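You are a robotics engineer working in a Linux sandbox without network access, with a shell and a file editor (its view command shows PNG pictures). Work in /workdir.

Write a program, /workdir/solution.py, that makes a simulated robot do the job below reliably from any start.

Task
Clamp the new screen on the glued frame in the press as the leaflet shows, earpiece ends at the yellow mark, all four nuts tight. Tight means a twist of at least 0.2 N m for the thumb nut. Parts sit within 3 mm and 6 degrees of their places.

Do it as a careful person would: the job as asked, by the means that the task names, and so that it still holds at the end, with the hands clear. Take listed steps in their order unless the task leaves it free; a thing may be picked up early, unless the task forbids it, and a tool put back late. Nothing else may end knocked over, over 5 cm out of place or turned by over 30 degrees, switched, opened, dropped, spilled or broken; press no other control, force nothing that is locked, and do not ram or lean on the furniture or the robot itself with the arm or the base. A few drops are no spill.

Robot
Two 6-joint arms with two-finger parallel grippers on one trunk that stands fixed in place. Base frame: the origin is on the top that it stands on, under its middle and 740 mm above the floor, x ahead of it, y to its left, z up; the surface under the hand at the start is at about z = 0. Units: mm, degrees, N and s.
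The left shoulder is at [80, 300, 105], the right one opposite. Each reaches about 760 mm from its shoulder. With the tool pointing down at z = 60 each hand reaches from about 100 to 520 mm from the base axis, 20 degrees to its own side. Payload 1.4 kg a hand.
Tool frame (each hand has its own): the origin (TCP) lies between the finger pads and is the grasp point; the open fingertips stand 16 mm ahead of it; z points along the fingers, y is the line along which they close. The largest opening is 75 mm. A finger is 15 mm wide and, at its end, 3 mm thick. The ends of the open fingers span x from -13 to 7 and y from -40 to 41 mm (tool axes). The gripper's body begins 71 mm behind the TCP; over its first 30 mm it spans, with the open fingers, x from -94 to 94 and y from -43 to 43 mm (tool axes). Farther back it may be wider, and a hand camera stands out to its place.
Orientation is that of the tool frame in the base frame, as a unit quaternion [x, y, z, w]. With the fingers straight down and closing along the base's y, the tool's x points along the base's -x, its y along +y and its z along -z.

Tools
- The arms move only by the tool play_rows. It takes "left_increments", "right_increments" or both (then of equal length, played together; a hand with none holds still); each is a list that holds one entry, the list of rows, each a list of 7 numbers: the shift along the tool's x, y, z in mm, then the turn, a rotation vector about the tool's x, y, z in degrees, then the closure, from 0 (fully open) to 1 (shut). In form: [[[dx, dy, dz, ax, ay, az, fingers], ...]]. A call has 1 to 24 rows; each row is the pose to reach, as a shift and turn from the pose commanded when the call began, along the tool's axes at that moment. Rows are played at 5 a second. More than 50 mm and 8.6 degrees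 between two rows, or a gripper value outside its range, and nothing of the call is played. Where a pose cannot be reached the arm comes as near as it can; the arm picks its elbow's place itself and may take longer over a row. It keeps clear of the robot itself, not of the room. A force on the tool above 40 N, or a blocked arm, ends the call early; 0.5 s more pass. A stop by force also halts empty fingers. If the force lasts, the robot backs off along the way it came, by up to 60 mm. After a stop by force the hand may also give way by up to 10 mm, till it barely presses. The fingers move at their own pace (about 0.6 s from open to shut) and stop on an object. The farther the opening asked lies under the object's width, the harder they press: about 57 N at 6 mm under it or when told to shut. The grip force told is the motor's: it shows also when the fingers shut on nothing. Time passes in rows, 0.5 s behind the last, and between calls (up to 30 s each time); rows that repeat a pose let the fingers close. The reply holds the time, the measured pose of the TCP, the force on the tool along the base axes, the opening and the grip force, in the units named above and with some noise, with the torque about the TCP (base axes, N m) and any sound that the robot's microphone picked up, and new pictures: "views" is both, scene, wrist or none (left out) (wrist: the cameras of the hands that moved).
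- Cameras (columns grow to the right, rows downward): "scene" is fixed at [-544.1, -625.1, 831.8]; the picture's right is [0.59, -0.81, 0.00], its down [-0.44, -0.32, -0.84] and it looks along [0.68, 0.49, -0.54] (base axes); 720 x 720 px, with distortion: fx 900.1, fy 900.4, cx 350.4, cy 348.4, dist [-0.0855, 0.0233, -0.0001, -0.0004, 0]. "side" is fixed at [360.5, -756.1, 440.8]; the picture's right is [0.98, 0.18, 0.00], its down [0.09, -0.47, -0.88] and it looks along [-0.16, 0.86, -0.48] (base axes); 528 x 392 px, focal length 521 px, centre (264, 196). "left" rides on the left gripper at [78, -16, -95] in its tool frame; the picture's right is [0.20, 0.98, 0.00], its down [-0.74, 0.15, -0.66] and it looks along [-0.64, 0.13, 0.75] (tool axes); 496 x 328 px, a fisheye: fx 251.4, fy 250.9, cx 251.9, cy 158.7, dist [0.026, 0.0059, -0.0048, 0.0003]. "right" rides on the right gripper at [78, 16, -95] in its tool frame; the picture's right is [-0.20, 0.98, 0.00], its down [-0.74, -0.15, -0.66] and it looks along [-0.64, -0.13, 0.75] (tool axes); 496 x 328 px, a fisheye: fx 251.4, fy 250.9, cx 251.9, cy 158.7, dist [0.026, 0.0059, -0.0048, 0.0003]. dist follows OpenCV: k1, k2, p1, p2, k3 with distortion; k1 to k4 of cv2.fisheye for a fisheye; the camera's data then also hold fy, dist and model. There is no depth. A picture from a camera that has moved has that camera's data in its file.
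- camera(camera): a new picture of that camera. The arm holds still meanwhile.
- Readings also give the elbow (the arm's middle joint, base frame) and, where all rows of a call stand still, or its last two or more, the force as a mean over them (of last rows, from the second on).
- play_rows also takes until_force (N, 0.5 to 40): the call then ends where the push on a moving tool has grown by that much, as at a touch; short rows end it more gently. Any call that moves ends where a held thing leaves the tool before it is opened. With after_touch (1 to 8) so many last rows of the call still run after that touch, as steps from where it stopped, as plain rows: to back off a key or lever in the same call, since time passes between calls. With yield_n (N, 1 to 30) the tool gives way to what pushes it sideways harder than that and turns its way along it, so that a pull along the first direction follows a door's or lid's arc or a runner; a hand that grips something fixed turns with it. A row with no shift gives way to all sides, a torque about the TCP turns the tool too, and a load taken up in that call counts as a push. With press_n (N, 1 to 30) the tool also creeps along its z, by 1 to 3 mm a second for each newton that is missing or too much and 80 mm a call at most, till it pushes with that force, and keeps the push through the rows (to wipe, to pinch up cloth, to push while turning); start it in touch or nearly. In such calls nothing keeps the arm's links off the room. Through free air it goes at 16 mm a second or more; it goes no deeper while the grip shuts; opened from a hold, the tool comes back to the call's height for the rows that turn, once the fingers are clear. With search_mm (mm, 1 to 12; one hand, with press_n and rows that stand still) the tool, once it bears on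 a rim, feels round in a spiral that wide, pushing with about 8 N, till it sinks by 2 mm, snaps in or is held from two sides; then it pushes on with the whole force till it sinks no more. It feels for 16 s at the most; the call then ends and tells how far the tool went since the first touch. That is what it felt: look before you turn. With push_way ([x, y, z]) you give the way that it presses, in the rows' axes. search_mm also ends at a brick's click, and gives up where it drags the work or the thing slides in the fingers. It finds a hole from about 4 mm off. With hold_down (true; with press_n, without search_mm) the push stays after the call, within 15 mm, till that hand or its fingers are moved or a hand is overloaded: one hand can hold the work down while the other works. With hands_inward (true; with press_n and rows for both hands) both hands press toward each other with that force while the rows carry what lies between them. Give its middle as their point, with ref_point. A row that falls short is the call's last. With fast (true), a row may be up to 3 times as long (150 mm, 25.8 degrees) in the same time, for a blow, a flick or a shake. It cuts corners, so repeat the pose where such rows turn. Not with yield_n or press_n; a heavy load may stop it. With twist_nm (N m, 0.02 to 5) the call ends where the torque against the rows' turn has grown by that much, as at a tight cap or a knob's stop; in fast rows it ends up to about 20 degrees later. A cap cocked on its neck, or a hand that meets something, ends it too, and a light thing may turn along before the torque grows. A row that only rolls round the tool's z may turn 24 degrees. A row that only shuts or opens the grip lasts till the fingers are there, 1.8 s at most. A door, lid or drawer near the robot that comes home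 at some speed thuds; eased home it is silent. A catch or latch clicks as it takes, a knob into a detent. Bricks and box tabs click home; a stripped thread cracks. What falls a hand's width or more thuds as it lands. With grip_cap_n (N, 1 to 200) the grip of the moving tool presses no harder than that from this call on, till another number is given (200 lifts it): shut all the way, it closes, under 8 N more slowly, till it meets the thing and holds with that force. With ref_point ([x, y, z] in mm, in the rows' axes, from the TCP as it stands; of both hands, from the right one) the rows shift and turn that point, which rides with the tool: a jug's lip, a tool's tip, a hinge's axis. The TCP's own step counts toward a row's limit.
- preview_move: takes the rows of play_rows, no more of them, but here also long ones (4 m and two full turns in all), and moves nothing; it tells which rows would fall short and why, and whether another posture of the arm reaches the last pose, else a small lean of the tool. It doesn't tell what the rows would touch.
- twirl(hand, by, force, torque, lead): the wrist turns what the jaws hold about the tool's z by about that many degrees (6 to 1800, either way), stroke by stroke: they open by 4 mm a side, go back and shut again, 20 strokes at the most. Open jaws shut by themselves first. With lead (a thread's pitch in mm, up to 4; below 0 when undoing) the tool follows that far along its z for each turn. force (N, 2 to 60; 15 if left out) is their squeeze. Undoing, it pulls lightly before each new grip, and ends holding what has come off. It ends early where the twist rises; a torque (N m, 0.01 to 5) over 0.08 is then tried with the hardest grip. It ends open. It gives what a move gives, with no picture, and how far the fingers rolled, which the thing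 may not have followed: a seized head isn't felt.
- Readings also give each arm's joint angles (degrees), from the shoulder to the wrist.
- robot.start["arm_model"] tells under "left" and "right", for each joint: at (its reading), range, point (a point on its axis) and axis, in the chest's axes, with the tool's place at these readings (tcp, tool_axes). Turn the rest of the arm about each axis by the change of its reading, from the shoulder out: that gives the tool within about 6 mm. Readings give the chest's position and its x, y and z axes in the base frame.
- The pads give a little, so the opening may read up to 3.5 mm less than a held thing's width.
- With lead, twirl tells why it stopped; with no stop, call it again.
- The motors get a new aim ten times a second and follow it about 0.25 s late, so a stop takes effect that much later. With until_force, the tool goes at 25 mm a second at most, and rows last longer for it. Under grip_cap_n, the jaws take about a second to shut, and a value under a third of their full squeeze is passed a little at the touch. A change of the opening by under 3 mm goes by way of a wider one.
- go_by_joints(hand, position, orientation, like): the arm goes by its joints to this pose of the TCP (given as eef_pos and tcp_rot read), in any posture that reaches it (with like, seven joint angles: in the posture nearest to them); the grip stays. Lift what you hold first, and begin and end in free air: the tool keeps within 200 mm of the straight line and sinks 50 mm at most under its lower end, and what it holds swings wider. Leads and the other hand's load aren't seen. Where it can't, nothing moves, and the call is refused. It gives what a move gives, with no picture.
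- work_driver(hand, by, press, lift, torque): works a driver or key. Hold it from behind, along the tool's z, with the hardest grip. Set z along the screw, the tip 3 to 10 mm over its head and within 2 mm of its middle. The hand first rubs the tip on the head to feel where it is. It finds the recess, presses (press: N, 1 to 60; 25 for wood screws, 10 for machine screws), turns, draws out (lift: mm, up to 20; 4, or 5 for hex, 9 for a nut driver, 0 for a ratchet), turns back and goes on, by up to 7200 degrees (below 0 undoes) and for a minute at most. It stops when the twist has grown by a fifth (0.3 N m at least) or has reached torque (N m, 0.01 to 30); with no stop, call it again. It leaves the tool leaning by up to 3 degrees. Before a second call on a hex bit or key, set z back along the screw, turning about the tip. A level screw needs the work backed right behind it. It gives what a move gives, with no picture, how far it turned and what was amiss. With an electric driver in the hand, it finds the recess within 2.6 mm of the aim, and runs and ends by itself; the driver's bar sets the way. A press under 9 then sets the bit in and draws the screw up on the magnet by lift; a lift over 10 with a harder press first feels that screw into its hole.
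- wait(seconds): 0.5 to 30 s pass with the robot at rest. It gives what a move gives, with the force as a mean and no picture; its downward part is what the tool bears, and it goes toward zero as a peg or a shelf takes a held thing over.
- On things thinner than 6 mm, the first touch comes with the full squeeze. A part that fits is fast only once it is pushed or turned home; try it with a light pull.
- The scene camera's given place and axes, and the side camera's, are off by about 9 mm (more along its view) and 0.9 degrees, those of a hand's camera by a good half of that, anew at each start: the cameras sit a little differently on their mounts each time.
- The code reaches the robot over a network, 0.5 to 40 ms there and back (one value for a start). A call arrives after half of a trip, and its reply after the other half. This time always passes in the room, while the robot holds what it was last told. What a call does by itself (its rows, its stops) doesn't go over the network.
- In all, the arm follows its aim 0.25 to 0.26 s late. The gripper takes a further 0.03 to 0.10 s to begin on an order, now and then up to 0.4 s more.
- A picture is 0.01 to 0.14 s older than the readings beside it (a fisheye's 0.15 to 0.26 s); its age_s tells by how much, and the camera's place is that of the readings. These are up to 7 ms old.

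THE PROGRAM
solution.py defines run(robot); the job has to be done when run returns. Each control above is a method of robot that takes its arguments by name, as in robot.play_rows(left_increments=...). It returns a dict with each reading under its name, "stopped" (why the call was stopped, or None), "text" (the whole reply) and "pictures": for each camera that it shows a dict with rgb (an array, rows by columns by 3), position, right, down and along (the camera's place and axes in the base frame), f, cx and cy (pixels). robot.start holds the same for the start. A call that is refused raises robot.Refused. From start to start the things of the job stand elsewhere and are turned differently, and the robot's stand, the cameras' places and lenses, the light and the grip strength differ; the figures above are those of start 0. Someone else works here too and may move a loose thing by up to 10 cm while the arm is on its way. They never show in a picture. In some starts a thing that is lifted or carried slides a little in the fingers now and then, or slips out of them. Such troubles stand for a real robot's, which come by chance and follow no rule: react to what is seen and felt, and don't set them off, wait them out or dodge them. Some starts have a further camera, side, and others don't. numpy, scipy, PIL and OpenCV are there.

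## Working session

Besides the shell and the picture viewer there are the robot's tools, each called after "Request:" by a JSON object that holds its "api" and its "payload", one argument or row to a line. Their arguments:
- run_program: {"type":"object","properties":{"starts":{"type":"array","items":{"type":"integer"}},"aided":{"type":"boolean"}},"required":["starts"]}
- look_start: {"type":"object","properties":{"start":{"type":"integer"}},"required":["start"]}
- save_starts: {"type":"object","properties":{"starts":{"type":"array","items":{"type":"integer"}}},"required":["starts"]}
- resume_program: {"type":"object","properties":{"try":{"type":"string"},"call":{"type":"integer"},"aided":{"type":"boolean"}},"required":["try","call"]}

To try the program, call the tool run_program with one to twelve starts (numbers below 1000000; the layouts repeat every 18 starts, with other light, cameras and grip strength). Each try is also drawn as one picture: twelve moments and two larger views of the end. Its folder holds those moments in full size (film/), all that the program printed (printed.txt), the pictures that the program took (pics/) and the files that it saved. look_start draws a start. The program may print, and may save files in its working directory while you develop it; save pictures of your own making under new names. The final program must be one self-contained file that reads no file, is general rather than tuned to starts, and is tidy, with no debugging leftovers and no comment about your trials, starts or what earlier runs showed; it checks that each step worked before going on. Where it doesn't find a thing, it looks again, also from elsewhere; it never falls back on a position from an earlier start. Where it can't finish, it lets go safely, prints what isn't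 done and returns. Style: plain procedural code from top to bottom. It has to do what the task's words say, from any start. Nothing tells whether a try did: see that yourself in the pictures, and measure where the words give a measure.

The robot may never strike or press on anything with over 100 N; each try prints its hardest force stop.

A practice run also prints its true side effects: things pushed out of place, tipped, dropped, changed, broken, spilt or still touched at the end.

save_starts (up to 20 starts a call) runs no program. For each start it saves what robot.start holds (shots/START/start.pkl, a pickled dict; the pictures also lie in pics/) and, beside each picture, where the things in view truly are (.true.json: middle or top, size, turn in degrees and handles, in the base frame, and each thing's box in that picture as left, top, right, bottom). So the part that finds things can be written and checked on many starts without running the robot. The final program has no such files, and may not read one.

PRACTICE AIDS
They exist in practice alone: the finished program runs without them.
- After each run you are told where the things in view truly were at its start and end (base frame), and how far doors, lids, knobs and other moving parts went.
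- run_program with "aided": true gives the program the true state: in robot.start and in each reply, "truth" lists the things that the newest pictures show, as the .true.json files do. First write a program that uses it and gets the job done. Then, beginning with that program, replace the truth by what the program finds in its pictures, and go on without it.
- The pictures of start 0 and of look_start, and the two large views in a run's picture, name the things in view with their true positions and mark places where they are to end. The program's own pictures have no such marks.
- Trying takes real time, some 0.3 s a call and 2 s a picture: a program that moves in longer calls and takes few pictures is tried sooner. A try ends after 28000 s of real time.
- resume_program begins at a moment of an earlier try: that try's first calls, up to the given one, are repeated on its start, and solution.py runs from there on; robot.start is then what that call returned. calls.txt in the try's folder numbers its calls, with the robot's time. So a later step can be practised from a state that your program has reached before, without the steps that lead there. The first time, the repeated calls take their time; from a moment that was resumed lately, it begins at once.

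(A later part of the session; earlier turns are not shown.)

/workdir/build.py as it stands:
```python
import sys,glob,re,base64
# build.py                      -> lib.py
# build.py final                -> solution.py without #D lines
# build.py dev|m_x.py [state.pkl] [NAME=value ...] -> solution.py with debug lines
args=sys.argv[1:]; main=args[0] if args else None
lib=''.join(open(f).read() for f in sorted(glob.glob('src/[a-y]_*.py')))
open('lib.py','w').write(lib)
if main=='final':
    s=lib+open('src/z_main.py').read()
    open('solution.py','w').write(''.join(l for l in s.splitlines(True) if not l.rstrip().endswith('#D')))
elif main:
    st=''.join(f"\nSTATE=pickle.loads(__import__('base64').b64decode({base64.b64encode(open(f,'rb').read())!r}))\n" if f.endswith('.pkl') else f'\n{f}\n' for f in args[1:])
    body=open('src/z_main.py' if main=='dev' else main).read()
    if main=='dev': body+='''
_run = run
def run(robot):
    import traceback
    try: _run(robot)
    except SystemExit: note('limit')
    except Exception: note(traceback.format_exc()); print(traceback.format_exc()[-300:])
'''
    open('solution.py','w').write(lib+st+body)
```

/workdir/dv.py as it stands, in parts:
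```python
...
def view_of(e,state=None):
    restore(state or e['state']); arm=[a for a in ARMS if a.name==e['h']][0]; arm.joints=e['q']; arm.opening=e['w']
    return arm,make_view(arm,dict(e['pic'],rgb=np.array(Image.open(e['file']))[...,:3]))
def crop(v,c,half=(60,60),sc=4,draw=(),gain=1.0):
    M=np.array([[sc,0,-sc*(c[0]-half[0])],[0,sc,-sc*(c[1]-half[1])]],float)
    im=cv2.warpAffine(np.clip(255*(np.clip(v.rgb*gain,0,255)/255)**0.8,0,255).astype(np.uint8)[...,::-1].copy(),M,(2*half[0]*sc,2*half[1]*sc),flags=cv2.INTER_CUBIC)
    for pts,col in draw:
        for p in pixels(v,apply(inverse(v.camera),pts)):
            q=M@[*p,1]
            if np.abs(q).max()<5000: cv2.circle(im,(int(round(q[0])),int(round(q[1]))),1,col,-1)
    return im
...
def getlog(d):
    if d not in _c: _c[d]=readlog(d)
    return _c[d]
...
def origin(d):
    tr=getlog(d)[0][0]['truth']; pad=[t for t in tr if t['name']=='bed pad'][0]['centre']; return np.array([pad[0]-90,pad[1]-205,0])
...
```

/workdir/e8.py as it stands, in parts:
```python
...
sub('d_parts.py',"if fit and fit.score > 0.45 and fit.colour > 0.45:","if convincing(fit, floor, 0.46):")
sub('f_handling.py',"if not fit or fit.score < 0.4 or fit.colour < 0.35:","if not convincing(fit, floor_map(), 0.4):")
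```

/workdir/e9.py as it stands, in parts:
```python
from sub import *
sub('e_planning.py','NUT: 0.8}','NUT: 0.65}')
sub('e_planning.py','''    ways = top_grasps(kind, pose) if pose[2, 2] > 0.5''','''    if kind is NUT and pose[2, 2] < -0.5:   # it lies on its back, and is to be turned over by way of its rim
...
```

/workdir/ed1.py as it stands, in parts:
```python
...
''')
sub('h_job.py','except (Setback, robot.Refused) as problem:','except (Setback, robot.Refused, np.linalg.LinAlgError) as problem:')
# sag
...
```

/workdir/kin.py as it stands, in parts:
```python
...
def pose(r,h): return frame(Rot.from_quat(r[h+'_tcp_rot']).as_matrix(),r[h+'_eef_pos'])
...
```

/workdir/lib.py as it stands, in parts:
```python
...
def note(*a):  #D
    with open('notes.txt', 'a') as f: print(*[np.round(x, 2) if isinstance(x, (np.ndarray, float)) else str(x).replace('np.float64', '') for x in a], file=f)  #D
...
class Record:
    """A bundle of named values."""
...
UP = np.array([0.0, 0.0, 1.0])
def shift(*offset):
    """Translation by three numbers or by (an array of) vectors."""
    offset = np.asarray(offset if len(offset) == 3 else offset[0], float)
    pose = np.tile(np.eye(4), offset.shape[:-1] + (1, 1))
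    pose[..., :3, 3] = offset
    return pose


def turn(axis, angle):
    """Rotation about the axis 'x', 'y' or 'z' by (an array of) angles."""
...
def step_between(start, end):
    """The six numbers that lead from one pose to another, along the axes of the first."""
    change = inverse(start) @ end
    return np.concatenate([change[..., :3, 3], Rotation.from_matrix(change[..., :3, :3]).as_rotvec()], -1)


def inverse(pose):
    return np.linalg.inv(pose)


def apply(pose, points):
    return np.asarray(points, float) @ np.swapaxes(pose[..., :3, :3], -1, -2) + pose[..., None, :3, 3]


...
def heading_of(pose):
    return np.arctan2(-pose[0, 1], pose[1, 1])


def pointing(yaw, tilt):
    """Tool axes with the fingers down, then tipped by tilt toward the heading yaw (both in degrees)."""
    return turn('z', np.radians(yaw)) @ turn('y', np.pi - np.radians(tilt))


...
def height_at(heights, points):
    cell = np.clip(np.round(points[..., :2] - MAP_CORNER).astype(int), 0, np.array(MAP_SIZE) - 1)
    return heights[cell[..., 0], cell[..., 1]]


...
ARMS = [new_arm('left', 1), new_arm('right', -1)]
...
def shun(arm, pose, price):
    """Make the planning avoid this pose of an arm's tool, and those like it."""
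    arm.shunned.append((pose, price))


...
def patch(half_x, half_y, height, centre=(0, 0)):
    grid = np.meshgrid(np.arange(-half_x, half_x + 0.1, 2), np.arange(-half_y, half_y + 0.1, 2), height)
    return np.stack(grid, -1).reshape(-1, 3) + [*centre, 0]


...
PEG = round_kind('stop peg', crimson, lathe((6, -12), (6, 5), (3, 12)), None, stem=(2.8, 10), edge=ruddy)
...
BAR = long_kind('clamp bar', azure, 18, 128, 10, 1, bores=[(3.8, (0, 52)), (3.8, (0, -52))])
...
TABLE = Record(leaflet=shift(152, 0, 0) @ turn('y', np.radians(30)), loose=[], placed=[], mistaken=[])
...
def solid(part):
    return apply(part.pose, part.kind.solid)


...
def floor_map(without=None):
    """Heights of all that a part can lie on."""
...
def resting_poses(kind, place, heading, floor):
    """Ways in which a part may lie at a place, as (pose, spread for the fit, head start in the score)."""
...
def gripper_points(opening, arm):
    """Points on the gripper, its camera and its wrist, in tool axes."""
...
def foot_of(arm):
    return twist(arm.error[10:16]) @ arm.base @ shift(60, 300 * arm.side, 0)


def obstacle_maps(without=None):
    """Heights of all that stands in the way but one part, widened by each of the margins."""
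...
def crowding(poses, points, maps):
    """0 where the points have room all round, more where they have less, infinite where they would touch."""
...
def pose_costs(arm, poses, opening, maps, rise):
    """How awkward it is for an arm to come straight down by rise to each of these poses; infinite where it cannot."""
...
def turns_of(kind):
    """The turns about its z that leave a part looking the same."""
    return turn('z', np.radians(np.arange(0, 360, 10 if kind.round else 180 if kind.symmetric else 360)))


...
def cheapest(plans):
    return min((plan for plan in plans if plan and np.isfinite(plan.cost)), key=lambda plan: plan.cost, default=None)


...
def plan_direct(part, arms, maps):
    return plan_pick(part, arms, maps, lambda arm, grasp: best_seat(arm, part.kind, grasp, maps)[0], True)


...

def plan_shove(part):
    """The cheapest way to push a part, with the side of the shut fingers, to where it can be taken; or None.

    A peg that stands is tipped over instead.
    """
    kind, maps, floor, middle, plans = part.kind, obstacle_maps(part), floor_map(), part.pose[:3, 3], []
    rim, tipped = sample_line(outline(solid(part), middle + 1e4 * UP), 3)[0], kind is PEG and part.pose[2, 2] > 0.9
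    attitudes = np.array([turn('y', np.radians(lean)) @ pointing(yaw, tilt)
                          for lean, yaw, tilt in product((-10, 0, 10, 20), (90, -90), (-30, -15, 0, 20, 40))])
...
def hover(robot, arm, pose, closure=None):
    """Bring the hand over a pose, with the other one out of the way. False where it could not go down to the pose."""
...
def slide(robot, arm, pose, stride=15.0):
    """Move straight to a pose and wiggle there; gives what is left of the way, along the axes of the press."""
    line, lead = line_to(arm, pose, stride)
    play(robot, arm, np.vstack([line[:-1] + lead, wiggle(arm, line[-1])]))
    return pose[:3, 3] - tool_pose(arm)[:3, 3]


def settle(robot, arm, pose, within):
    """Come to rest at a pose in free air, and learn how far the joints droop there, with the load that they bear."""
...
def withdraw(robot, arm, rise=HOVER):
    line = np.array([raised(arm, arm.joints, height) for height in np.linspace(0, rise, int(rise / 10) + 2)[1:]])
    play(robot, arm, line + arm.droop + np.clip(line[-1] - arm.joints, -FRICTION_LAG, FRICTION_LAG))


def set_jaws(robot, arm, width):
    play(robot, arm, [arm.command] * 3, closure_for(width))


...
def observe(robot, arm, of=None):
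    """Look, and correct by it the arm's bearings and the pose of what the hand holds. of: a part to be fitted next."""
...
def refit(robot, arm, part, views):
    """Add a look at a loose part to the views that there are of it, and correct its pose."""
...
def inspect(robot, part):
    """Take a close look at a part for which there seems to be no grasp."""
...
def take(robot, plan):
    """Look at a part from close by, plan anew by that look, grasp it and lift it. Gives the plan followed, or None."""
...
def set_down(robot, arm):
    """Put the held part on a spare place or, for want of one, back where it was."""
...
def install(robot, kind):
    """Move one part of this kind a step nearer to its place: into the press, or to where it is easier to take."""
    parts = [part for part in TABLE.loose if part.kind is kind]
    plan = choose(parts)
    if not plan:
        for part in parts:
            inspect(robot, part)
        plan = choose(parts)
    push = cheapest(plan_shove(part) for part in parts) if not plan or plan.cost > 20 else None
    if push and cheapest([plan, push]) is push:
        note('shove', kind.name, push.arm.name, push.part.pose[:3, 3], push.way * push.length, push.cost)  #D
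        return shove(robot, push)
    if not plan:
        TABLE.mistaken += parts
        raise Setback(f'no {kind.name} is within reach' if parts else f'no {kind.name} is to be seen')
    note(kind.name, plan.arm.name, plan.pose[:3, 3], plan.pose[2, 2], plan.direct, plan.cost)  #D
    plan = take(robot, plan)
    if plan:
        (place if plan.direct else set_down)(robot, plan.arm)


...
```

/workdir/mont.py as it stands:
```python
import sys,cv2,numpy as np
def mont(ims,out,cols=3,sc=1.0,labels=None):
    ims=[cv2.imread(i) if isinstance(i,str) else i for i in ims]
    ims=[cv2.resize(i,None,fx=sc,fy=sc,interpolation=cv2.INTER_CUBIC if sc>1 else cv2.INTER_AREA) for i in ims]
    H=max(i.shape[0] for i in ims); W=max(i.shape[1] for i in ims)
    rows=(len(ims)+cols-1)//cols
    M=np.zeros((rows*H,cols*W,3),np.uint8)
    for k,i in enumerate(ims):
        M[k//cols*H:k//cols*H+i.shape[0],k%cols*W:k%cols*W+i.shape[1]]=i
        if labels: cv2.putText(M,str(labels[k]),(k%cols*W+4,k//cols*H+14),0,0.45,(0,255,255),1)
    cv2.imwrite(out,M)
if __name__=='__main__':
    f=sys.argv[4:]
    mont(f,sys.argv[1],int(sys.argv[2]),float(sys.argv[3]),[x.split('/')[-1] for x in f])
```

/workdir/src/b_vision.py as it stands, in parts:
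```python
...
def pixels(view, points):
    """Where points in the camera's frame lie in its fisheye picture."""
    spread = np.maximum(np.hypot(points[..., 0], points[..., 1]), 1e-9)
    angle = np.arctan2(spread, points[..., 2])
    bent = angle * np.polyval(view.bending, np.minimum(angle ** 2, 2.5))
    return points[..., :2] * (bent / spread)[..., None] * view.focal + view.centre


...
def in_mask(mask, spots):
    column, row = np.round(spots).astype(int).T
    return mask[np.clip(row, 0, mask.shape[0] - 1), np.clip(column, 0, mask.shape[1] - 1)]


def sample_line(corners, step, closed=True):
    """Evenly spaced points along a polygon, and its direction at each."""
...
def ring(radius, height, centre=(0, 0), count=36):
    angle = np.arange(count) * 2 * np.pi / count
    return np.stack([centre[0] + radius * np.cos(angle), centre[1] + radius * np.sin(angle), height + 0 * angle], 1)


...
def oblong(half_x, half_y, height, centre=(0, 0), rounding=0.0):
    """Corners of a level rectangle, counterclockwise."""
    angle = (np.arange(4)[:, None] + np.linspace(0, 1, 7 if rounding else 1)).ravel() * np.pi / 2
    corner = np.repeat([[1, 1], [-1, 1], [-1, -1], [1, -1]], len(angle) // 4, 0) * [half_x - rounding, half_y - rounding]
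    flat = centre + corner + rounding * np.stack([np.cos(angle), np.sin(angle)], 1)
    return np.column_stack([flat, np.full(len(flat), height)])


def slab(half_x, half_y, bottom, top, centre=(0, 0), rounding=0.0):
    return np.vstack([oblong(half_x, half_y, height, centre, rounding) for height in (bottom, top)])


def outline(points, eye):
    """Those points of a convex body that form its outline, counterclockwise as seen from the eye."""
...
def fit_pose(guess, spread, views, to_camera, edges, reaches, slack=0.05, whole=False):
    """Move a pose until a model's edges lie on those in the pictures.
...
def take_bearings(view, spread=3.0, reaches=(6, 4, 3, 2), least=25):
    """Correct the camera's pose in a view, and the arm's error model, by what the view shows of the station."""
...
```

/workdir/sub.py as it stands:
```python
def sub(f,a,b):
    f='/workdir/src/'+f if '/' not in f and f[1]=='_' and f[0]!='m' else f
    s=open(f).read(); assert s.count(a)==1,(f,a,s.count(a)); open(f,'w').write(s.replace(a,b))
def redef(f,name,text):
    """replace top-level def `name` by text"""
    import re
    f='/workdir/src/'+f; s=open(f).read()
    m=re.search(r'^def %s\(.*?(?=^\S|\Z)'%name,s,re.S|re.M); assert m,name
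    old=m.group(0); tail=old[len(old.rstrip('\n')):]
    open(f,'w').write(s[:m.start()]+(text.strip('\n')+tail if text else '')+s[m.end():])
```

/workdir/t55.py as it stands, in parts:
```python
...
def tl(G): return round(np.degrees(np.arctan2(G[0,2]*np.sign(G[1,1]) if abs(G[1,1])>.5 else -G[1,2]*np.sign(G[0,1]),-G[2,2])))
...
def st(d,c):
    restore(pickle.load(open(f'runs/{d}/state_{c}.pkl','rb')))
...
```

```bash
cd /workdir && sed -n 113,150p runs/023_start14/notes.txt | cut -c1-220; grep -n "^== call" runs/023_start32/notes.txt | sed -n 5,9p; sed -n 108,130p runs/023_start32/notes.txt | cut -c1-200; cat src/c_motion.py; cat t55.py
```

```text
== call 177 t 334.0 04:44:41 cpu 34
stop peg right [-233.39 -261.13   22.  ] 1.0 True 16.68
  preview : row 15, 16, 17 (row 15: the arm would meet the robot's body; short by 16.0 mm and 0.0 degrees; no clear posture reaches t
  preview : row 14, 15, 16 (row 14: the arm would meet the robot's body; short by 16.0 mm and 0.0 degrees; no clear posture reaches t
  preview : row 14, 15, 16 (row 14: the arm would meet the robot's body; short by 17.0 mm and 0.0 degrees; no clear posture reaches t
  preview : row 14, 15, 16 (row 14: the arm would meet the robot's body; short by 17.0 mm and 0.0 degrees; no clear posture reaches t
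  preview : row 19, 20, 21 (row 19: the arm would meet the robot's body; short by 17.0 mm and 0.0 degrees; no clear posture reaches t
  preview : row 18, 19, 20 (row 18: the arm would meet the robot's body; short by 17.0 mm and 0.0 degrees; no clear posture reaches t
  preview : row 17, 18, 19 (row 17: the arm would meet the robot's body; short by 17.0 mm and 0.0 degrees; no clear posture reaches t
  preview : row 17, 18, 19 (row 17: the arm would meet the robot's body; short by 17.0 mm and 0.0 degrees; no clear posture reaches t
== call 185 t 334.0 04:45:02 cpu 46
stop peg right [-233.39 -261.13   22.  ] 1.0 True 20.17
  preview : row 15, 16, 17 (row 15: the arm would meet the robot's body; short by 21.0 mm and 0.0 degrees; no clear posture reaches t
  preview : row 15, 16, 17 (row 15: the arm would meet the robot's body; short by 21.0 mm and 0.0 degrees; no clear posture reaches t
  preview : row 15, 16, 17 (row 15: the arm would meet the robot's body; short by 21.0 mm and 0.0 degrees; no clear posture reaches t
  preview : row 15, 16, 17 (row 15: the arm would meet the robot's body; short by 20.0 mm and 0.0 degrees; no clear posture reaches t
  preview : row 17, 18, 19 (row 17: the arm would meet the robot's body; short by 20.0 mm and 0.0 degrees; no clear posture reaches t
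  preview : row 16, 17, 18 (row 16: the arm would meet the robot's body; short by 18.0 mm and 0.0 degrees; no clear posture reaches t
  preview : row 19, 20, 21 (row 19: the arm would meet the robot's body; short by 19.0 mm and 0.0 degrees; no clear posture reaches t
  preview : row 18, 19, 20 (row 18: the arm would meet the robot's body; short by 20.0 mm and 0.0 degrees; no clear posture reaches t
== call 193 t 334.0 04:45:33 cpu 60
stop peg right [-233.39 -261.13   22.  ] 1.0 True 20.9
  preview : row 15, 16, 17 (row 15: the arm would meet the robot's body; short by 17.0 mm and 0.0 degrees; no clear posture reaches t
  preview : row 14, 15, 16 (row 14: the arm would meet the robot's body; short by 17.0 mm and 0.0 degrees; no clear posture reaches t
  preview : row 14, 15, 16 (row 14: the arm would meet the robot's body; short by 18.0 mm and 0.0 degrees; no clear posture reaches t
  preview : row 14, 15, 16 (row 14: the arm would meet the robot's body; short by 18.0 mm and 0.0 degrees; no clear posture reaches t
  preview : row 18, 19, 20 (row 18: the arm would meet the robot's body; short by 17.0 mm and 0.0 degrees; no clear posture reaches t
  preview : row 17, 18, 19 (row 17: the arm would meet the robot's body; short by 17.0 mm and 0.0 degrees; no clear posture reaches t
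  preview : row 16, 17, 18 (row 16: the arm would meet the robot's body; short by 17.0 mm and 0.0 degrees; no clear posture reaches t
  preview : row 16, 17, 18 (row 16: the arm would meet the robot's body; short by 17.0 mm and 0.0 degrees; no clear posture reaches t
== call 201 t 334.0 04:45:55 cpu 73
stop peg right [-233.39 -261.13   22.  ] 1.0 True 21.39
  preview : row 15, 16, 17 (row 15: the arm would meet the robot's body; short by 3.0 mm and 0.0 degrees; no clear posture reaches th
  preview : row 15, 16, 17 (row 15: the arm would meet the robot's body; short by 5.0 mm and 0.0 degrees; no clear posture reaches th
  preview : row 14, 15, 16 (row 14: the arm would meet the robot's body; short by 5.0 mm and 0.0 degrees; no clear posture reaches th
  preview : row 18, 19, 20 (row 18: the arm would meet the robot's body; short by 6.0 mm and 0.0 degrees; no clear posture reaches th
  preview : row 18, 19, 20 (row 18: the arm would meet the robot's body; short by 5.0 mm and 0.0 degrees; no clear posture reaches th
  preview : row 17, 18, 19 (row 17: the arm would meet the robot's body; short by 3.0 mm and 0.0 degrees; no clear posture reaches th
110:== call 173 t 332.3 04:45:03 cpu 35
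131:== call 195 t 373.7 04:45:49 cpu 38
141:== call 203 t 373.7 04:46:11 cpu 49
151:== call 211 t 373.7 04:46:29 cpu 59
161:== call 219 t 373.7 04:46:51 cpu 71
  bearings 163 189 [0.46 0.21 0.42] [ 0.16 -0.05 -0.1 ]
  sits [ 0.5   0.37 -0.25] [-0.55  0.93  0.04] 0.94 80 1.0
== call 173 t 332.3 04:45:03 cpu 35
stop peg right [-194.48 -352.39   22.  ] 1.0 True 9.4
  travel right 0.25 3
  bearings 20 20 [0.46 0.21 0.42] [ 0.16 -0.05 -0.1 ]
  close fit [ 1.18 -1.74  0.  ] ((0.97), (0.96), (1.0))
  settle [ 0.6   0.07 -0.32] [ 0.01 -0.03  0.02 -0.08 -0.03  0.02]
  grip 10.3 [0.2 0.3 0.1] 32.0 tilt 20.0 True 8.69
  held 37 39 0.88 [-0.72 -0.13 -0.58 -0.06  0.14 -0.01] slid 0.87 [-0.09  0.04 -1.41 -0.08  0.54 -0.03] 
  bearings 26 26 [-0.29 -1.05 -0.1 ] [-0.16 -0.06  0.18]
  goal [35.5 52.  36. ] 7.15
  travel right 0.5 3
  held 33 39 0.82 [-0.09  0.01 -0.13 -0.01  0.21 -0.  ] slid 0.77 [ 0.56  0.03 -0.88 -0.04 -0.27 -0.02] 
  bearings 153 162 [-0.14 -0.07 -0.04] [0.08 0.15 0.15]
  settle [ 0.47 -0.87 -0.  ] [-0.07 -0.06  0.05 -0.04 -0.09 -0.09]
  held 33 57 0.5 [ 0.04  0.02  0.11 -0.01 -0.12 -0.01] slid 0.78 [ 0.02 -0.04  0.36 -0.02 -0.73  0.  ] SLID
  bearings 143 153 [-0.71 -0.08 -0.02] [ 0.12  0.2  -0.05]
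  rehearsed [-0.62 -0.81 -3.47]
  poke [0. 0. 0.] [-0.45  0.53 -7.8 ] [ 0.5   0.65 -0.  ] [1.7 1.3 0.2]
  pushed -0.44 [1.1 0.1 0.8]
  bearings 163 174 [-0.73  0.32  0.76] [-0.08  0.09  0.06]
  sits [ 0.22 -0.59 -0.14] [-0.07  0.13  0.06] 0.95 34 0.99


# ---------------------------------------------------------------- moving

ARMS = [new_arm('left', 1), new_arm('right', -1)]


def take_readings(reply):
    for arm in ARMS:
        pose = shift(reply[arm.name + '_eef_pos'])
        pose[:3, :3] = Rotation.from_quat(reply[arm.name + '_tcp_rot']).as_matrix()
        arm.joints = backward(arm, pose)
        arm.opening = reply[arm.name + '_gripper_width']
        arm.force = np.array(reply[arm.name + '_ft_force'], float)
        arm.torque = np.array(reply[arm.name + '_ft_torque'], float)
    arm.time = reply['t']  #D
    return reply


def restart_rows(robot, arm, joints):
    """Go to these joint angles by an absolute move, so that the pose from which rows count is known."""
    joints = np.clip(joints, JOINT_LOW + 0.02, JOINT_HIGH - 0.02)
    pose = forward(arm, joints)
    take_readings(robot.go_by_joints(hand=arm.name, position=pose[:3, 3].tolist(),
                                     orientation=Rotation.from_matrix(pose[:3, :3]).as_quat().tolist()))
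    arm.command = joints


def rows_for(arm, postures):
    steps = step_between(forward(arm, arm.command), forward(arm, postures))
    return np.column_stack([steps[:, :3], np.degrees(steps[:, 3:]), np.full(len(steps), arm.closure)])


def within_reach(robot, arm, postures):
    """Whether the robot finds that the arm can go through these postures."""
    rows = rows_for(arm, postures)
    for earlier, turning in zip(rows[:, 3:6], rows[1:, 3:6]):   # a preview wants a turn to count on beyond 180 degrees
        if np.linalg.norm(turning - earlier) > 180:
            turning -= 360 * unit(turning)
    text = robot.preview_move(**{arm.name + '_increments': [rows.tolist()]})['text']
    if 'fall short' in text: note('  preview', text[11:150].replace('would fall short', '').replace('(1 is at the shoulder)', ''))  #D
    return 'fall short' not in text


def play(robot, arm, postures, closure=None, may_stop=False, **options):
    """Command these postures, as a rule one a row, and give the reply. Raises Setback where the robot stops early."""
    postures = np.clip(postures, JOINT_LOW + 0.005, JOINT_HIGH - 0.005)
    postures = np.vstack([between(arm, start, end, 49) for start, end in zip([arm.command, *postures], postures)])
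    if closure is not None:
        arm.closure = closure
    for first in range(0, len(postures), 24):
        rows = rows_for(arm, postures[first:first + 24])
        reply = take_readings(robot.play_rows(**{arm.name + '_increments': [rows.tolist()]}, **options))
        arm.command = postures[first:first + 24][-1]
        log('play', h=arm.name, cmd=arm.command, q=arm.joints, F=arm.force, M=arm.torque, w=arm.opening, t=reply['t'], text=reply['text'], truth=reply.get('truth'), T=true_pose(arm, arm.joints))  #D
        if reply['stopped'] or 'out of reach' in reply['text']:
            note('  stop:', reply['stopped'], [l[:170] for l in reply['text'].splitlines() if 'reach' in l or 'sound' in l or 'hear' in l])  #D
            arm.command = arm.joints
            with suppress(robot.Refused):
                restart_rows(robot, arm, arm.joints + arm.droop)
            if may_stop and reply['stopped']:
                break
            shun(arm, true_pose(arm, postures[-1]), 2)
            raise Setback(f"the {arm.name} arm did not get through: {reply['stopped'] or 'out of reach'}")
    return reply


def shun(arm, pose, price):
    """Make the planning avoid this pose of an arm's tool, and those like it."""
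    arm.shunned.append((pose, price))


def between(arm, start, end, stride):
    """Postures that lead from one posture to another in rows of at most stride mm, with an easy start and end."""
    for count in range(1, 200):
        share = np.arange(count + 1) / count
        postures = start + (end - start) * (share - 0.6 * np.sin(2 * np.pi * share) / (2 * np.pi))[:, None]
        poses = forward(arm, postures)
        steps = step_between(poses[:-1], poses[1:])
        if np.linalg.norm(steps[:, :3], axis=1).max() < stride and np.linalg.norm(steps[:, 3:], axis=1).max() < 0.142:
            return postures[1:]


def glide(robot, arm, *stations, stride=40.0, closure=None):
    """Move through these postures by the joints."""
    legs = [between(arm, start, end, stride) for start, end in zip((arm.command,) + stations, stations)]
    play(robot, arm, np.vstack(legs), closure)


def look(robot, arm):
    """A picture from the arm's camera, taken at rest."""
    picture = play(robot, arm, [arm.command], views='wrist')['pictures'][arm.name]
    log('pic', h=arm.name, q=arm.joints, w=arm.opening, pic={k: v for k, v in picture.items() if k != 'rgb'}, cam=true_pose(arm, arm.joints) @ arm.mount, mount=arm.mount, balance=arm.balance, held=arm.held and (arm.held.kind.name, arm.held.pose), state=snapshot(), sig=picture['rgb'][100, 100:140].copy())  #D
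    return make_view(arm, picture)


def mirrored(arm, degrees):
    """A posture of the left arm, or its mirror image for the right one."""
    return np.radians(degrees) * [arm.side, 1, 1, 1, arm.side, arm.side]
from dv import *
def tl(G): return round(np.degrees(np.arctan2(G[0,2]*np.sign(G[1,1]) if abs(G[1,1])>.5 else -G[1,2]*np.sign(G[0,1]),-G[2,2])))
def why(p,arms=ARMS,top=4,direct=True):
    maps=obstacle_maps(p); print('part',p.kind.name,p.pose[:3,3],'axis',p.pose[:3,2],'feet',[foot_of(a)[:2,3].round() for a in ARMS])
    for arm in arms:
        res=[]; pts=gripper_points(min(75,p.kind.width+20),arm); rem=ramp(np.linalg.norm(pts-[0,0,10],axis=1),15,90)
        for poses,G,price,sq in grasps(p):
            if direct and not sq: continue
            T=poses@G; room=np.minimum(joint_room(joints_for(arm,T)),joint_room(joints_for(arm,shift(20*UP)@T))+1); c=pose_costs(arm,T,min(75,p.kind.width+20),maps,20)
            k=np.argmin(np.where(np.isfinite(c),c,1000-room)); t=T[k]
            if room[k]<-0.4: continue
            pl=apply(t,pts); gap=pl[:,2]-height_at(maps[0],pl)-3*rem; j=gap.argmin()
            s=best_seat(arm,p.kind,inverse(squared(p.kind,inverse(G))),maps)[0]
            res.append((min(c[k],50-min(gap[j],0))+min(s,60)+price,arm.name,'Gtilt',tl(G),'tilt',round(np.degrees(np.arccos(-t[2,2]))),'room',round(room[k],1),'gap',round(gap[j],1),pts[j].round(),'pick',round(c[k],1),'seat',round(s,1),'elbow',elbow_room(arm,joints_for(arm,t[None]),min(75,p.kind.width+20)).round()))
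        res.sort(key=lambda r:r[0])
        for r in res[:top]: print('  ',*r[1:])
def st(d,c):
    restore(pickle.load(open(f'runs/{d}/state_{c}.pkl','rb')))
if __name__=='__main__':
    for d,c in (('015_start9',58),('015_start9',225),('015_start17',183)):
        st(d,c); p=min([p for p in TABLE.loose if p.kind is PEG],key=lambda p:abs(p.pose[2,2])); why(p)
```

```bash
cd /workdir && sed -n 1,179p src/a_geometry.py
```

```text
"""Clamp a new screen on a glued frame in the screen press.

All work is done in the frame of the press: origin on the table under the middle of its base plate, y toward the
yellow mark, z up. Units are mm, radians (degrees where said), N and N m. Poses are 4 x 4 matrices.
"""
from contextlib import suppress
from itertools import product

import cv2
import numpy as np
from scipy.spatial.transform import Rotation
import pickle, time  #D
def log(tag, **k):  #D
    with open('log.pkl', 'ab') as f: pickle.dump(dict(tag=tag, **k), f)  #D
def note(*a):  #D
    with open('notes.txt', 'a') as f: print(*[np.round(x, 2) if isinstance(x, (np.ndarray, float)) else str(x).replace('np.float64', '') for x in a], file=f)  #D
np.set_printoptions(precision=2, suppress=True, linewidth=200)  #D


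class Record:
    """A bundle of named values."""

    def __init__(self, **values):
        self.__dict__.update(values)


class Setback(Exception):
    """A step did not go as it should; the message says how."""


# ---------------------------------------------------------------- poses

UP = np.array([0.0, 0.0, 1.0])


def shift(*offset):
    """Translation by three numbers or by (an array of) vectors."""
    offset = np.asarray(offset if len(offset) == 3 else offset[0], float)
    pose = np.tile(np.eye(4), offset.shape[:-1] + (1, 1))
    pose[..., :3, 3] = offset
    return pose


def turn(axis, angle):
    """Rotation about the axis 'x', 'y' or 'z' by (an array of) angles."""
    i, j = {'x': (1, 2), 'y': (2, 0), 'z': (0, 1)}[axis]
    pose = np.tile(np.eye(4), np.shape(angle) + (1, 1))
    pose[..., i, i] = pose[..., j, j] = np.cos(angle)
    pose[..., j, i] = np.sin(angle)
    pose[..., i, j] = -np.sin(angle)
    return pose


def twist(step):
    """Pose of a shift and a rotation vector, given as six numbers."""
    step = np.asarray(step, float)
    pose = shift(step[..., :3])
    pose[..., :3, :3] = Rotation.from_rotvec(step[..., 3:].copy()).as_matrix()
    return pose


def step_between(start, end):
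    """The six numbers that lead from one pose to another, along the axes of the first."""
    change = inverse(start) @ end
    return np.concatenate([change[..., :3, 3], Rotation.from_matrix(change[..., :3, :3]).as_rotvec()], -1)


def inverse(pose):
    return np.linalg.inv(pose)


def apply(pose, points):
    return np.asarray(points, float) @ np.swapaxes(pose[..., :3, :3], -1, -2) + pose[..., None, :3, 3]


def unit(vectors):
    return vectors / np.maximum(np.linalg.norm(vectors, axis=-1, keepdims=True), 1e-9)


def heading_of(pose):
    return np.arctan2(-pose[0, 1], pose[1, 1])


def pointing(yaw, tilt):
    """Tool axes with the fingers down, then tipped by tilt toward the heading yaw (both in degrees)."""
    return turn('z', np.radians(yaw)) @ turn('y', np.pi - np.radians(tilt))


# ---------------------------------------------------------------- the arms

UPPER_ARM, FOREARM, WRIST, FOREARM_BEND = 264.0, 252.25, 74.0, np.radians(13.76)
TCP_FROM_WRIST = np.array([44.0, 0.0, 166.3])
JOINT_LOW = np.radians([-140, -88, 2, -88, -88, -118])
JOINT_HIGH = np.radians([140, 118, 175, 88, 88, 118])
FRICTION_LAG = np.radians([0.25, 0.7, 0.65, 0.45, 0.42, 0.42])   # how far each joint trails its command


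def forward(arm, joints):
    """Pose of the TCP in the robot's base frame, as the motors have it."""
    swing, shoulder, elbow, bend, side, roll = np.moveaxis(joints, -1, 0)
    pitches = np.stack([shoulder, shoulder + elbow - FOREARM_BEND, shoulder + elbow + bend], -1)
    lengths = [UPPER_ARM, FOREARM, WRIST]
    wrist = np.stack([20 + np.sin(pitches) @ lengths, 0 * swing, 105 + np.cos(pitches) @ lengths], -1)
    return (shift(60, 300 * arm.side, 0) @ turn('z', swing) @ shift(wrist) @ turn('y', pitches[..., 2])
            @ turn('x', side) @ turn('z', roll) @ shift(TCP_FROM_WRIST))


def backward(arm, pose):
    """Joint angles for a pose of the TCP in the robot's base frame."""
    wrist = pose[..., :3, 3] - pose[..., :3, :3] @ TCP_FROM_WRIST - [60, 300 * arm.side, 105]
    swing = np.arctan2(wrist[..., 1], wrist[..., 0])
    axes = turn('z', -swing) @ pose
    pitch = np.arctan2(axes[..., 0, 2], axes[..., 2, 2]) % (2 * np.pi)
    out = np.hypot(wrist[..., 0], wrist[..., 1]) - 20 - WRIST * np.sin(pitch)
    up = wrist[..., 2] - WRIST * np.cos(pitch)
    fold = np.arccos(np.clip((out ** 2 + up ** 2 - UPPER_ARM ** 2 - FOREARM ** 2) / (2 * UPPER_ARM * FOREARM), -1, 1))
    shoulder = np.arctan2(out, up) - np.arctan2(FOREARM * np.sin(fold), UPPER_ARM + FOREARM * np.cos(fold))
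    elbow = fold + FOREARM_BEND
    return np.stack([swing, shoulder, elbow, pitch - shoulder - elbow, -np.arcsin(np.clip(axes[..., 1, 2], -1, 1)),
                     np.arctan2(axes[..., 1, 0], axes[..., 1, 1])], -1)


def joint_room(joints):
    """Degrees by which the tool can still be turned before a joint is at its limit or the arm is stretched."""
    room = np.degrees(np.minimum(joints - JOINT_LOW, JOINT_HIGH - joints).min(-1))
    return np.minimum(room, 130 * (1 - np.cos(np.maximum(joints[..., 2] - FOREARM_BEND, 0) / 2)) - 0.5)


# The true tool differs from the reading by joint offsets (6), sag under weight (4), the place of the arm's foot (6)
# and the seat of the gripper (6). These are the sizes to expect.
ERROR_SPREAD = np.concatenate([np.radians([3, 3, 3, 3, 3, 3, 1, 1, 1, 1]), [60, 60, 2], np.radians([0.4, 0.4, 8]),
                               [1.5, 1.5, 1.5], np.radians([0.5, 0.5, 0.5])])


def joint_error(joints, error):
    shoulder, elbow, bend, side = np.moveaxis(joints[..., 1:5], -1, 0)
    upper, fore, hand = np.sin(shoulder), np.sin(shoulder + elbow - FOREARM_BEND), np.sin(shoulder + elbow + bend)
    load = np.stack([0 * side, upper + 0.6 * fore + 0.3 * hand, fore + 0.5 * hand, hand, np.sin(side), 0 * side], -1)
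    return error[:6] + load * np.concatenate([[0], error[6:10], [0]])


def modelled_pose(arm, joints, error):
    return twist(error[10:16]) @ arm.base @ forward(arm, joints + joint_error(joints, error)) @ twist(error[16:])


def local_error(arm, joints):
    """What the model missed at the arm's last sight of the press, fading with the distance from that posture."""
    nearness = np.exp(-np.sum((joints - arm.sighted) ** 2, -1) / (2 * np.radians(15) ** 2))
    return twist(nearness[..., None] * arm.missed)


def true_pose(arm, joints):
    """Pose of the TCP in the frame of the press for these joint readings."""
    return modelled_pose(arm, joints, arm.error) @ local_error(arm, joints)


def joints_for(arm, pose):
    """Joint readings at which the TCP truly has this pose."""
    pose = inverse(twist(arm.error[10:16]) @ arm.base) @ pose
    joints = backward(arm, pose)
    joints = joints - joint_error(joints, arm.error)
    joints = backward(arm, pose @ inverse(twist(arm.error[16:]) @ local_error(arm, joints)))
    return joints - joint_error(joints - arm.error[:6], arm.error)


def learn_arm_error(arm):
    """Fit the error model to all sights of the press that this arm has had."""
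    joints, poses, scales = (np.array(column) for column in zip(*arm.sights))
    scaled = arm.error / ERROR_SPREAD
    for _ in range(3):
        trials = scaled + np.vstack([0 * scaled, 1e-4 * np.eye(len(scaled))])
        misses = np.array([step_between(modelled_pose(arm, joints, trial * ERROR_SPREAD), poses) for trial in trials])
        misses = np.einsum('tni,nij->tnj', misses, scales)
        squares = (misses[0] ** 2).sum(1)
        weight = np.repeat(1 / (1 + squares / max(15, np.median(squares))), 6)
        slope = (misses[1:] - misses[0]).reshape(len(scaled), -1) / 1e-4
        scaled = scaled - np.linalg.solve(slope * weight @ slope.T + np.eye(len(scaled)),
                                          slope * weight @ misses[0].ravel() + scaled)
    arm.error = scaled * ERROR_SPREAD
```

```bash
cd /workdir && cat > t111.py <<'E'
from dv import *
d='023_start14'; L,P=getlog(d); ims=[];lab=[]
p=np.array([-233.4,-261,22])
for e in P[:24]:
    arm,v=view_of(e,P[26]['state']); q=apply(inverse(v.camera),[p]); c=pixels(v,q)
    if in_mask(v.free,c)[0] and np.linalg.norm(q)<450:
        F=foot_of(ARMS[1])
        ims.append(crop(v,c[0],(110,80),2,[(apply(F,ring(32,0)),(0,0,255)),(apply(F,sample_line(oblong(13,84,0),5)[0]),(0,255,0))])); lab.append(str(e['t']))
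mont(ims[:4],'v/a.png',2,1,lab[:4]); print(len(ims)); print([(p.kind.name,p.pose[:3,3].round().tolist()) for p in TABLE.loose], foot_of(ARMS[1])[:3,3],foot_of(ARMS[0])[:3,3])
E
OMP_NUM_THREADS=1 python t111.py; grep -c "^shove" runs/02*/notes.txt | grep -v ":0"
```

```text
4
[('new screen', [-91.0, 205.0, 17.0]), ('clamp bar', [-188.0, 202.0, 5.0]), ('bed pad', [92.0, 205.0, 18.0]), ('glued frame', [-0.0, 206.0, 18.0]), ('pressure plate', [156.0, -257.0, 14.0]), ('clamp bar', [-31.0, 298.0, 13.0]), ('stop peg', [-233.0, -261.0, 22.0]), ('stop peg', [-58.0, -154.0, 30.0]), ('stop peg', [-143.0, -367.0, 22.0]), ('stop peg', [-194.0, -352.0, 22.0]), ('thumb nut', [-127.0, -137.0, 18.0]), ('spacer', [-55.0, -215.0, 12.0]), ('thumb nut', [-61.0, -365.0, 18.0]), ('stop peg', [71.0, -346.0, 30.0]), ('thumb nut', [-25.0, -259.0, 18.0]), ('spacer', [71.0, -434.0, 4.0]), ('spacer', [-15.0, -313.0, 12.0]), ('spacer', [-185.0, 12.0, 4.0]), ('thumb nut', [-104.0, -301.0, 21.0])] [-287.16 -350.39   -2.9 ] [-268.29  248.37   -4.49]
runs/020_start10/notes.txt:2
runs/020_start13/notes.txt:2
runs/020_start14/notes.txt:21
runs/020_start9/notes.txt:2
runs/021_start10/notes.txt:1
runs/021_start14/notes.txt:1
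runs/021_start2/notes.txt:6
runs/023_start14/notes.txt:1
runs/023_start23/notes.txt:3
runs/023_start28/notes.txt:1
runs/023_start30/notes.txt:4
```

View /workdir/v/a.png

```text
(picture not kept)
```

```bash
cd /workdir && cat > t112.py <<'E'
from dv import *
ims=[];lab=[]
for d in ('023_start14','023_start32','023_start25'):
    L,P=getlog(d); V=[]
    for e in P[:24]:
        arm,v=view_of(e,P[26]['state']); F=foot_of(ARMS[1]); q=apply(inverse(v.camera)@F,[[30,80,0]]); c=pixels(v,q)
        if in_mask(v.free,c)[0] and np.linalg.norm(q)<450: take_bearings(v); V.append(v)
    for h in (4,10,20):
        body=slab(36,100,0,h,rounding=6)
        def edges(view,T):
            p,dd=sample_line(outline(body,inverse(T)[:3,3]),3); return [(p,dd,dark,(p[:,1]>35)|(p[:,0]>30))]
        f=fit_pose(F,[5,5,3,.005,.005,.02],V,lambda v,p:inverse(v.camera)@p,edges,(10,6,4,3,2),1.0)
        print(d,len(V),h,round(f.score,2),step_between(F,f.pose)[:3],f.pose[2,3].round(1),f.bias.round(2))
    for v in V[-2:]:
        ims.append(crop(v,pixels(v,apply(inverse(v.camera)@F,[[20,70,0]]))[0],(60,50),3,[(apply(f.pose,sample_line(oblong(36,100,z),6)[0]),c) for z,c in ((0,(0,255,0)),(20,(0,0,255)))],gain=1.6)); lab.append(d)
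mont(ims,'v/a.png',3,1,lab)
E
OMP_NUM_THREADS=1 python t112.py
```

```text
023_start14 4 4 0.86 [ 2.22 -2.03 -2.84] -5.7 -0.47
023_start14 4 10 0.8 [ 2.   -1.4  -5.34] -8.2 -1.49
023_start14 4 20 0.71 [ 2.08 -2.43 -2.26] -5.1 -0.04
023_start32 4 4 0.84 [ 2.09 -2.   -2.97] -5.4 -0.57
023_start32 4 10 0.79 [ 1.28 -1.49 -6.23] -8.7 -1.54
023_start32 4 20 0.68 [ 2.12 -2.44 -2.06] -4.5 -0.07
023_start25 4 4 0.91 [-4.79 -1.88 -2.3 ] -5.7 -0.39
023_start25 4 10 0.85 [-5.74 -1.45 -5.55] -9.0 -1.41
023_start25 4 20 0.75 [-4.55 -2.04 -1.48] -4.9 -0.09
```

View /workdir/v/a.png

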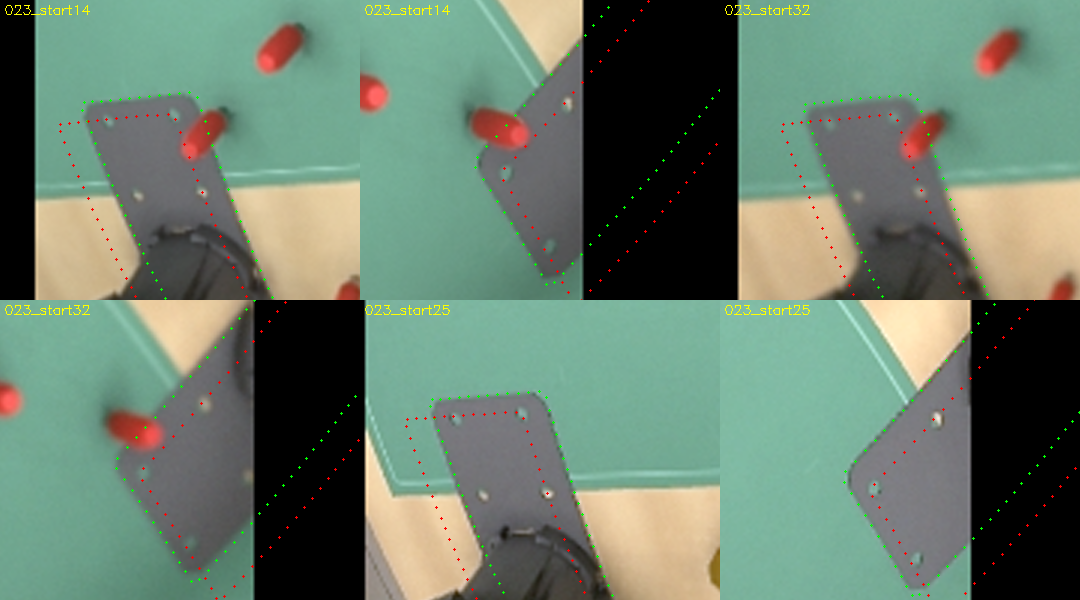

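```bash
cd /workdir && cat > e11.py <<'E'
from sub import *
redef('e_planning.py','plan_shove','''def finger_pushers(asides):
    """Tool poses in which the shut fingers push along x, with the lower edge of the pushing side at the origin."""
    attitudes = np.array([turn('y', np.radians(lean)) @ pointing(yaw, tilt)
                          for lean, yaw, tilt in product((-10, 0, 10, 20), (90, -90), (-30, -15, 0, 20, 40))])
    tips = apply(attitudes, gripper_points(0, ARMS[0])[:60])
    lowest = tips[..., 2].min(1)
    pushing = np.where(tips[..., 2:] < lowest[:, None, None] + 10, tips, np.nan)
    attitudes = shift(-np.column_stack([np.nanmax(pushing[..., 0], 1), np.nanmean(pushing[..., 1], 1), lowest])) @ attitudes
    return np.vstack([shift(0, aside, 0) @ attitudes for aside in asides])


def plan_shove(part, arms, bar=None):
    """The cheapest way to push a part to where it can be taken, or None. A peg that stands is tipped over instead.

    It is pushed with the side of the shut fingers, or with the end of a clamp bar that lies at the pose bar in the hand.
    """
    kind, maps, floor, middle, plans = part.kind, obstacle_maps(part), floor_map(), part.pose[:3, 3], []
    rim, tipped = sample_line(outline(solid(part), middle + 1e4 * UP), 3)[0], kind is PEG and part.pose[2, 2] > 0.9
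    if bar is None:
        pushers, opening, sole = finger_pushers((0, -5, 5) if tipped else (0,)), 0, np.zeros((0, 3))
    else:
        pushers = np.vstack([shift(-BAR.width / 2 - 3, end, BAR.half + 2) @ turns_of(BAR) for end in (-52, 52)]) @ inverse(bar)
        opening, sole = BAR.width, apply(bar, patch(BAR.width / 2, BAR.length / 2, -BAR.half))
    angles = np.radians(np.arange(0, 360, 20 if tipped else 45 if kind.round else 90))
    for angle, length in product(angles, (12,) if tipped else (25, 50, 75, 100)):
        course = turn('z', heading_of(part.pose) + angle)
        way = course[:3, 0]
        under = height_at(maps[0], rim + np.outer(np.arange(0, 40 if tipped else length + 15, 3), way)[:, None])
        behind = middle + (((rim - middle) @ way).min() - 8) * way
        height = middle[2] - 2 if tipped else height_at(maps[2], behind) + 2
        if under.max() > under[0].max() or height > solid(part)[:, 2].max() - 3.5:
            continue
        starts = shift(*behind[:2], height) @ course @ pushers
        ends = shift((8 + length) * way) @ starts
        costs = np.array([pose_costs(arm, starts, opening, maps, 20) + pose_costs(arm, ends, opening, maps, 20) for arm in arms])
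        costs += sum(crowding(starts + share * (ends - starts), sole, maps) / 4 for share in np.linspace(0, 1, 6))
        side, best = np.unravel_index(np.argmin(costs), costs.shape)
        if tipped:
            pose = shift(middle + PEG.foot * way - (PEG.foot - PEG.width / 2) * UP) @ course @ turn('y', np.pi / 2)
        else:
            pose = resting_poses(kind, (middle + length * way)[:2], heading_of(part.pose), floor)[0][0]
        onward = np.isfinite(costs.min()) and plan_direct(Record(kind=kind, pose=pose), ARMS, maps)
        if 'TRACE' in globals(): print(way, length, costs.min(1), onward and (onward.arm.name, onward.cost))  #D
        if onward:
            plans.append(Record(arm=arms[side], part=part, start=starts[best], way=way, length=length, pose=pose,
                                cost=12 + length / 50 + costs.min() / 2 + onward.cost))
    return cheapest(plans)
''')
redef('f_handling.py','shove','''def sweep(robot, plan):
    """Come down behind a part, push it along, and lift the hand again."""
    arm = plan.arm
    slide(robot, arm, shift(20 * UP) @ plan.start)
    settle(robot, arm, plan.start, 1.5)
    goal, beyond = shift((8 + plan.length) * plan.way) @ plan.start, 0.0
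    for _ in range(3):   # the arm gives, so aim farther by what it fell short
        short = slide(robot, arm, shift(beyond * plan.way) @ goal, 4.0) @ plan.way - beyond
        note('  shoved', short, beyond, arm.force)  #D
        if short < 4:
            break
        beyond += min(short, 20)
    slide(robot, arm, shift(-(short + 8) * plan.way) @ goal)
    withdraw(robot, arm)
    shun(arm, plan.start, 4)   # should the part need another push, then rather a different one
    plan.part.pose = shift(-short * plan.way) @ plan.pose


def shove(robot, plan):
    """Push a part along the table with the fingers, and look where it has got to."""
    arm, part = plan.arm, plan.part
    if hover(robot, arm, plan.start, 1):
        refit(robot, arm, part, [])
        plan = plan_shove(part, [arm])
        if plan and hover(robot, arm, plan.start):
            sweep(robot, plan)
            set_jaws(robot, arm, 25)
            refit(robot, arm, part, [])


def rake(robot, part):
    """Sweep a part that lies too near to the robot out with the end of a clamp bar. False where that is not possible."""
    picks = [cheapest(plan_direct(bar, [arm], obstacle_maps(bar)) for bar in TABLE.loose if bar.kind is BAR) for arm in ARMS]
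    push = cheapest(plan_shove(part, [pick.arm], inverse(pick.grasp)) for pick in picks if pick)
    note('rake', part.kind.name, part.pose[:3, 3], push and (push.arm.name, push.way * push.length, push.cost))  #D
    if not push or push.cost > 30:
        return False
    arm = push.arm
    inspect(robot, part)
    if take(robot, picks[ARMS.index(arm)]):
        push = plan_shove(part, [arm], arm.held.pose)
        if push and hover(robot, arm, push.start):
            observe(robot, arm)
            sweep(robot, push)
        set_down(robot, arm)
        inspect(robot, part)
    return True
''')
sub('h_job.py','''    push = cheapest(plan_shove(part) for part in parts) if not plan or plan.cost > 20 else None
''','''    awkward = not plan or plan.cost > 20
    if awkward and kind.round and any(rake(robot, part) for part in parts):
        return
    push = cheapest(plan_shove(part, ARMS) for part in parts) if awkward else None
''')
E
python e11.py && python build.py && cat > t113.py <<'E'
from t55 import *
import lib,time
lib.note=print
for d,c in (('023_start14',185),('023_start32',203)):
    st(d,c); part=[p for p in TABLE.loose if p.kind is PEG][0]; lib.TRACE=1
    picks = [cheapest(plan_direct(bar, [arm], obstacle_maps(bar)) for bar in TABLE.loose if bar.kind is BAR) for arm in ARMS]
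    for pick in picks:
        print(pick and (pick.arm.name,pick.cost,pick.grasp[:3,3],tl(pick.grasp)))
        if pick:
            t=time.time(); p=plan_shove(part,[pick.arm],inverse(pick.grasp)); print(p and (p.way,p.cost,p.start[:3,3]),time.time()-t)
E
OMP_NUM_THREADS=1 python t113.py | grep -v inf
```

```text
('left', np.float64(0.8151308641975308), array([ -0.  , -11.55,  13.86]), 14)
[1. 0. 0.] 12 [3.61] None
[0.94 0.35 0.  ] 12 [19.82] ('left', np.float64(8.743832702719118))
[-0.77  0.64  0.  ] 12 [3.03] None
[-0.94  0.34  0.  ] 12 [1.11] None
[-1. -0.  0.] 12 [1.51] None
[-0.94 -0.35  0.  ] 12 [3.36] None
[-0.76 -0.65  0.  ] 12 [16.49] None
[ 0.5  -0.86  0.  ] 12 [2.53] None
[ 0.77 -0.64  0.  ] 12 [1.05] None
[ 0.94 -0.34  0.  ] 12 [0.96] None
(array([0.94, 0.35, 0.  ]), np.float64(30.891709814815275), array([-279.69, -210.45,   40.86])) 0.9953818321228027
('right', np.float64(4.509382507199123), array([-0.  , -5.51, 13.71]), 28)
[-0.18  0.98  0.  ] 12 [11.07] None
[-0.94 -0.35  0.  ] 12 [15.29] None
[-0.5  -0.87  0.  ] 12 [8.39] None
[-0.17 -0.99  0.  ] 12 [0.95] None
[ 0.18 -0.98  0.  ] 12 [0.] None
[ 0.5  -0.86  0.  ] 12 [14.17] None
None 0.4511115550994873
('left', np.float64(0.7591308641975307), array([ -0.  , -10.59,  13.55]), 7)
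[1.   0.02 0.  ] 12 [5.61] None
[0.93 0.36 0.  ] 12 [32.29] None
[-0.95  0.32  0.  ] 12 [3.47] None
[-1.   -0.02  0.  ] 12 [2.9] None
[-0.93 -0.36  0.  ] 12 [6.65] None
[-0.75 -0.66  0.  ] 12 [22.21] None
[ 0.52 -0.85  0.  ] 12 [4.51] None
[ 0.78 -0.62  0.  ] 12 [3.] None
[ 0.95 -0.32  0.  ] 12 [2.93] None
None 1.1386501789093018
('right', np.float64(4.027983422759459), array([ -0.  , -13.51,  13.71]), 28)
[-0.2   0.98  0.  ] 12 [10.92] None
[-0.93 -0.36  0.  ] 12 [12.28] None
[-0.75 -0.66  0.  ] 12 [21.11] None
[-0.48 -0.88  0.  ] 12 [10.88] None
[-0.15 -0.99  0.  ] 12 [1.94] None
[ 0.2  -0.98  0.  ] 12 [0.26] None
[ 0.52 -0.85  0.  ] 12 [16.12] None
None 0.4772512912750244
```

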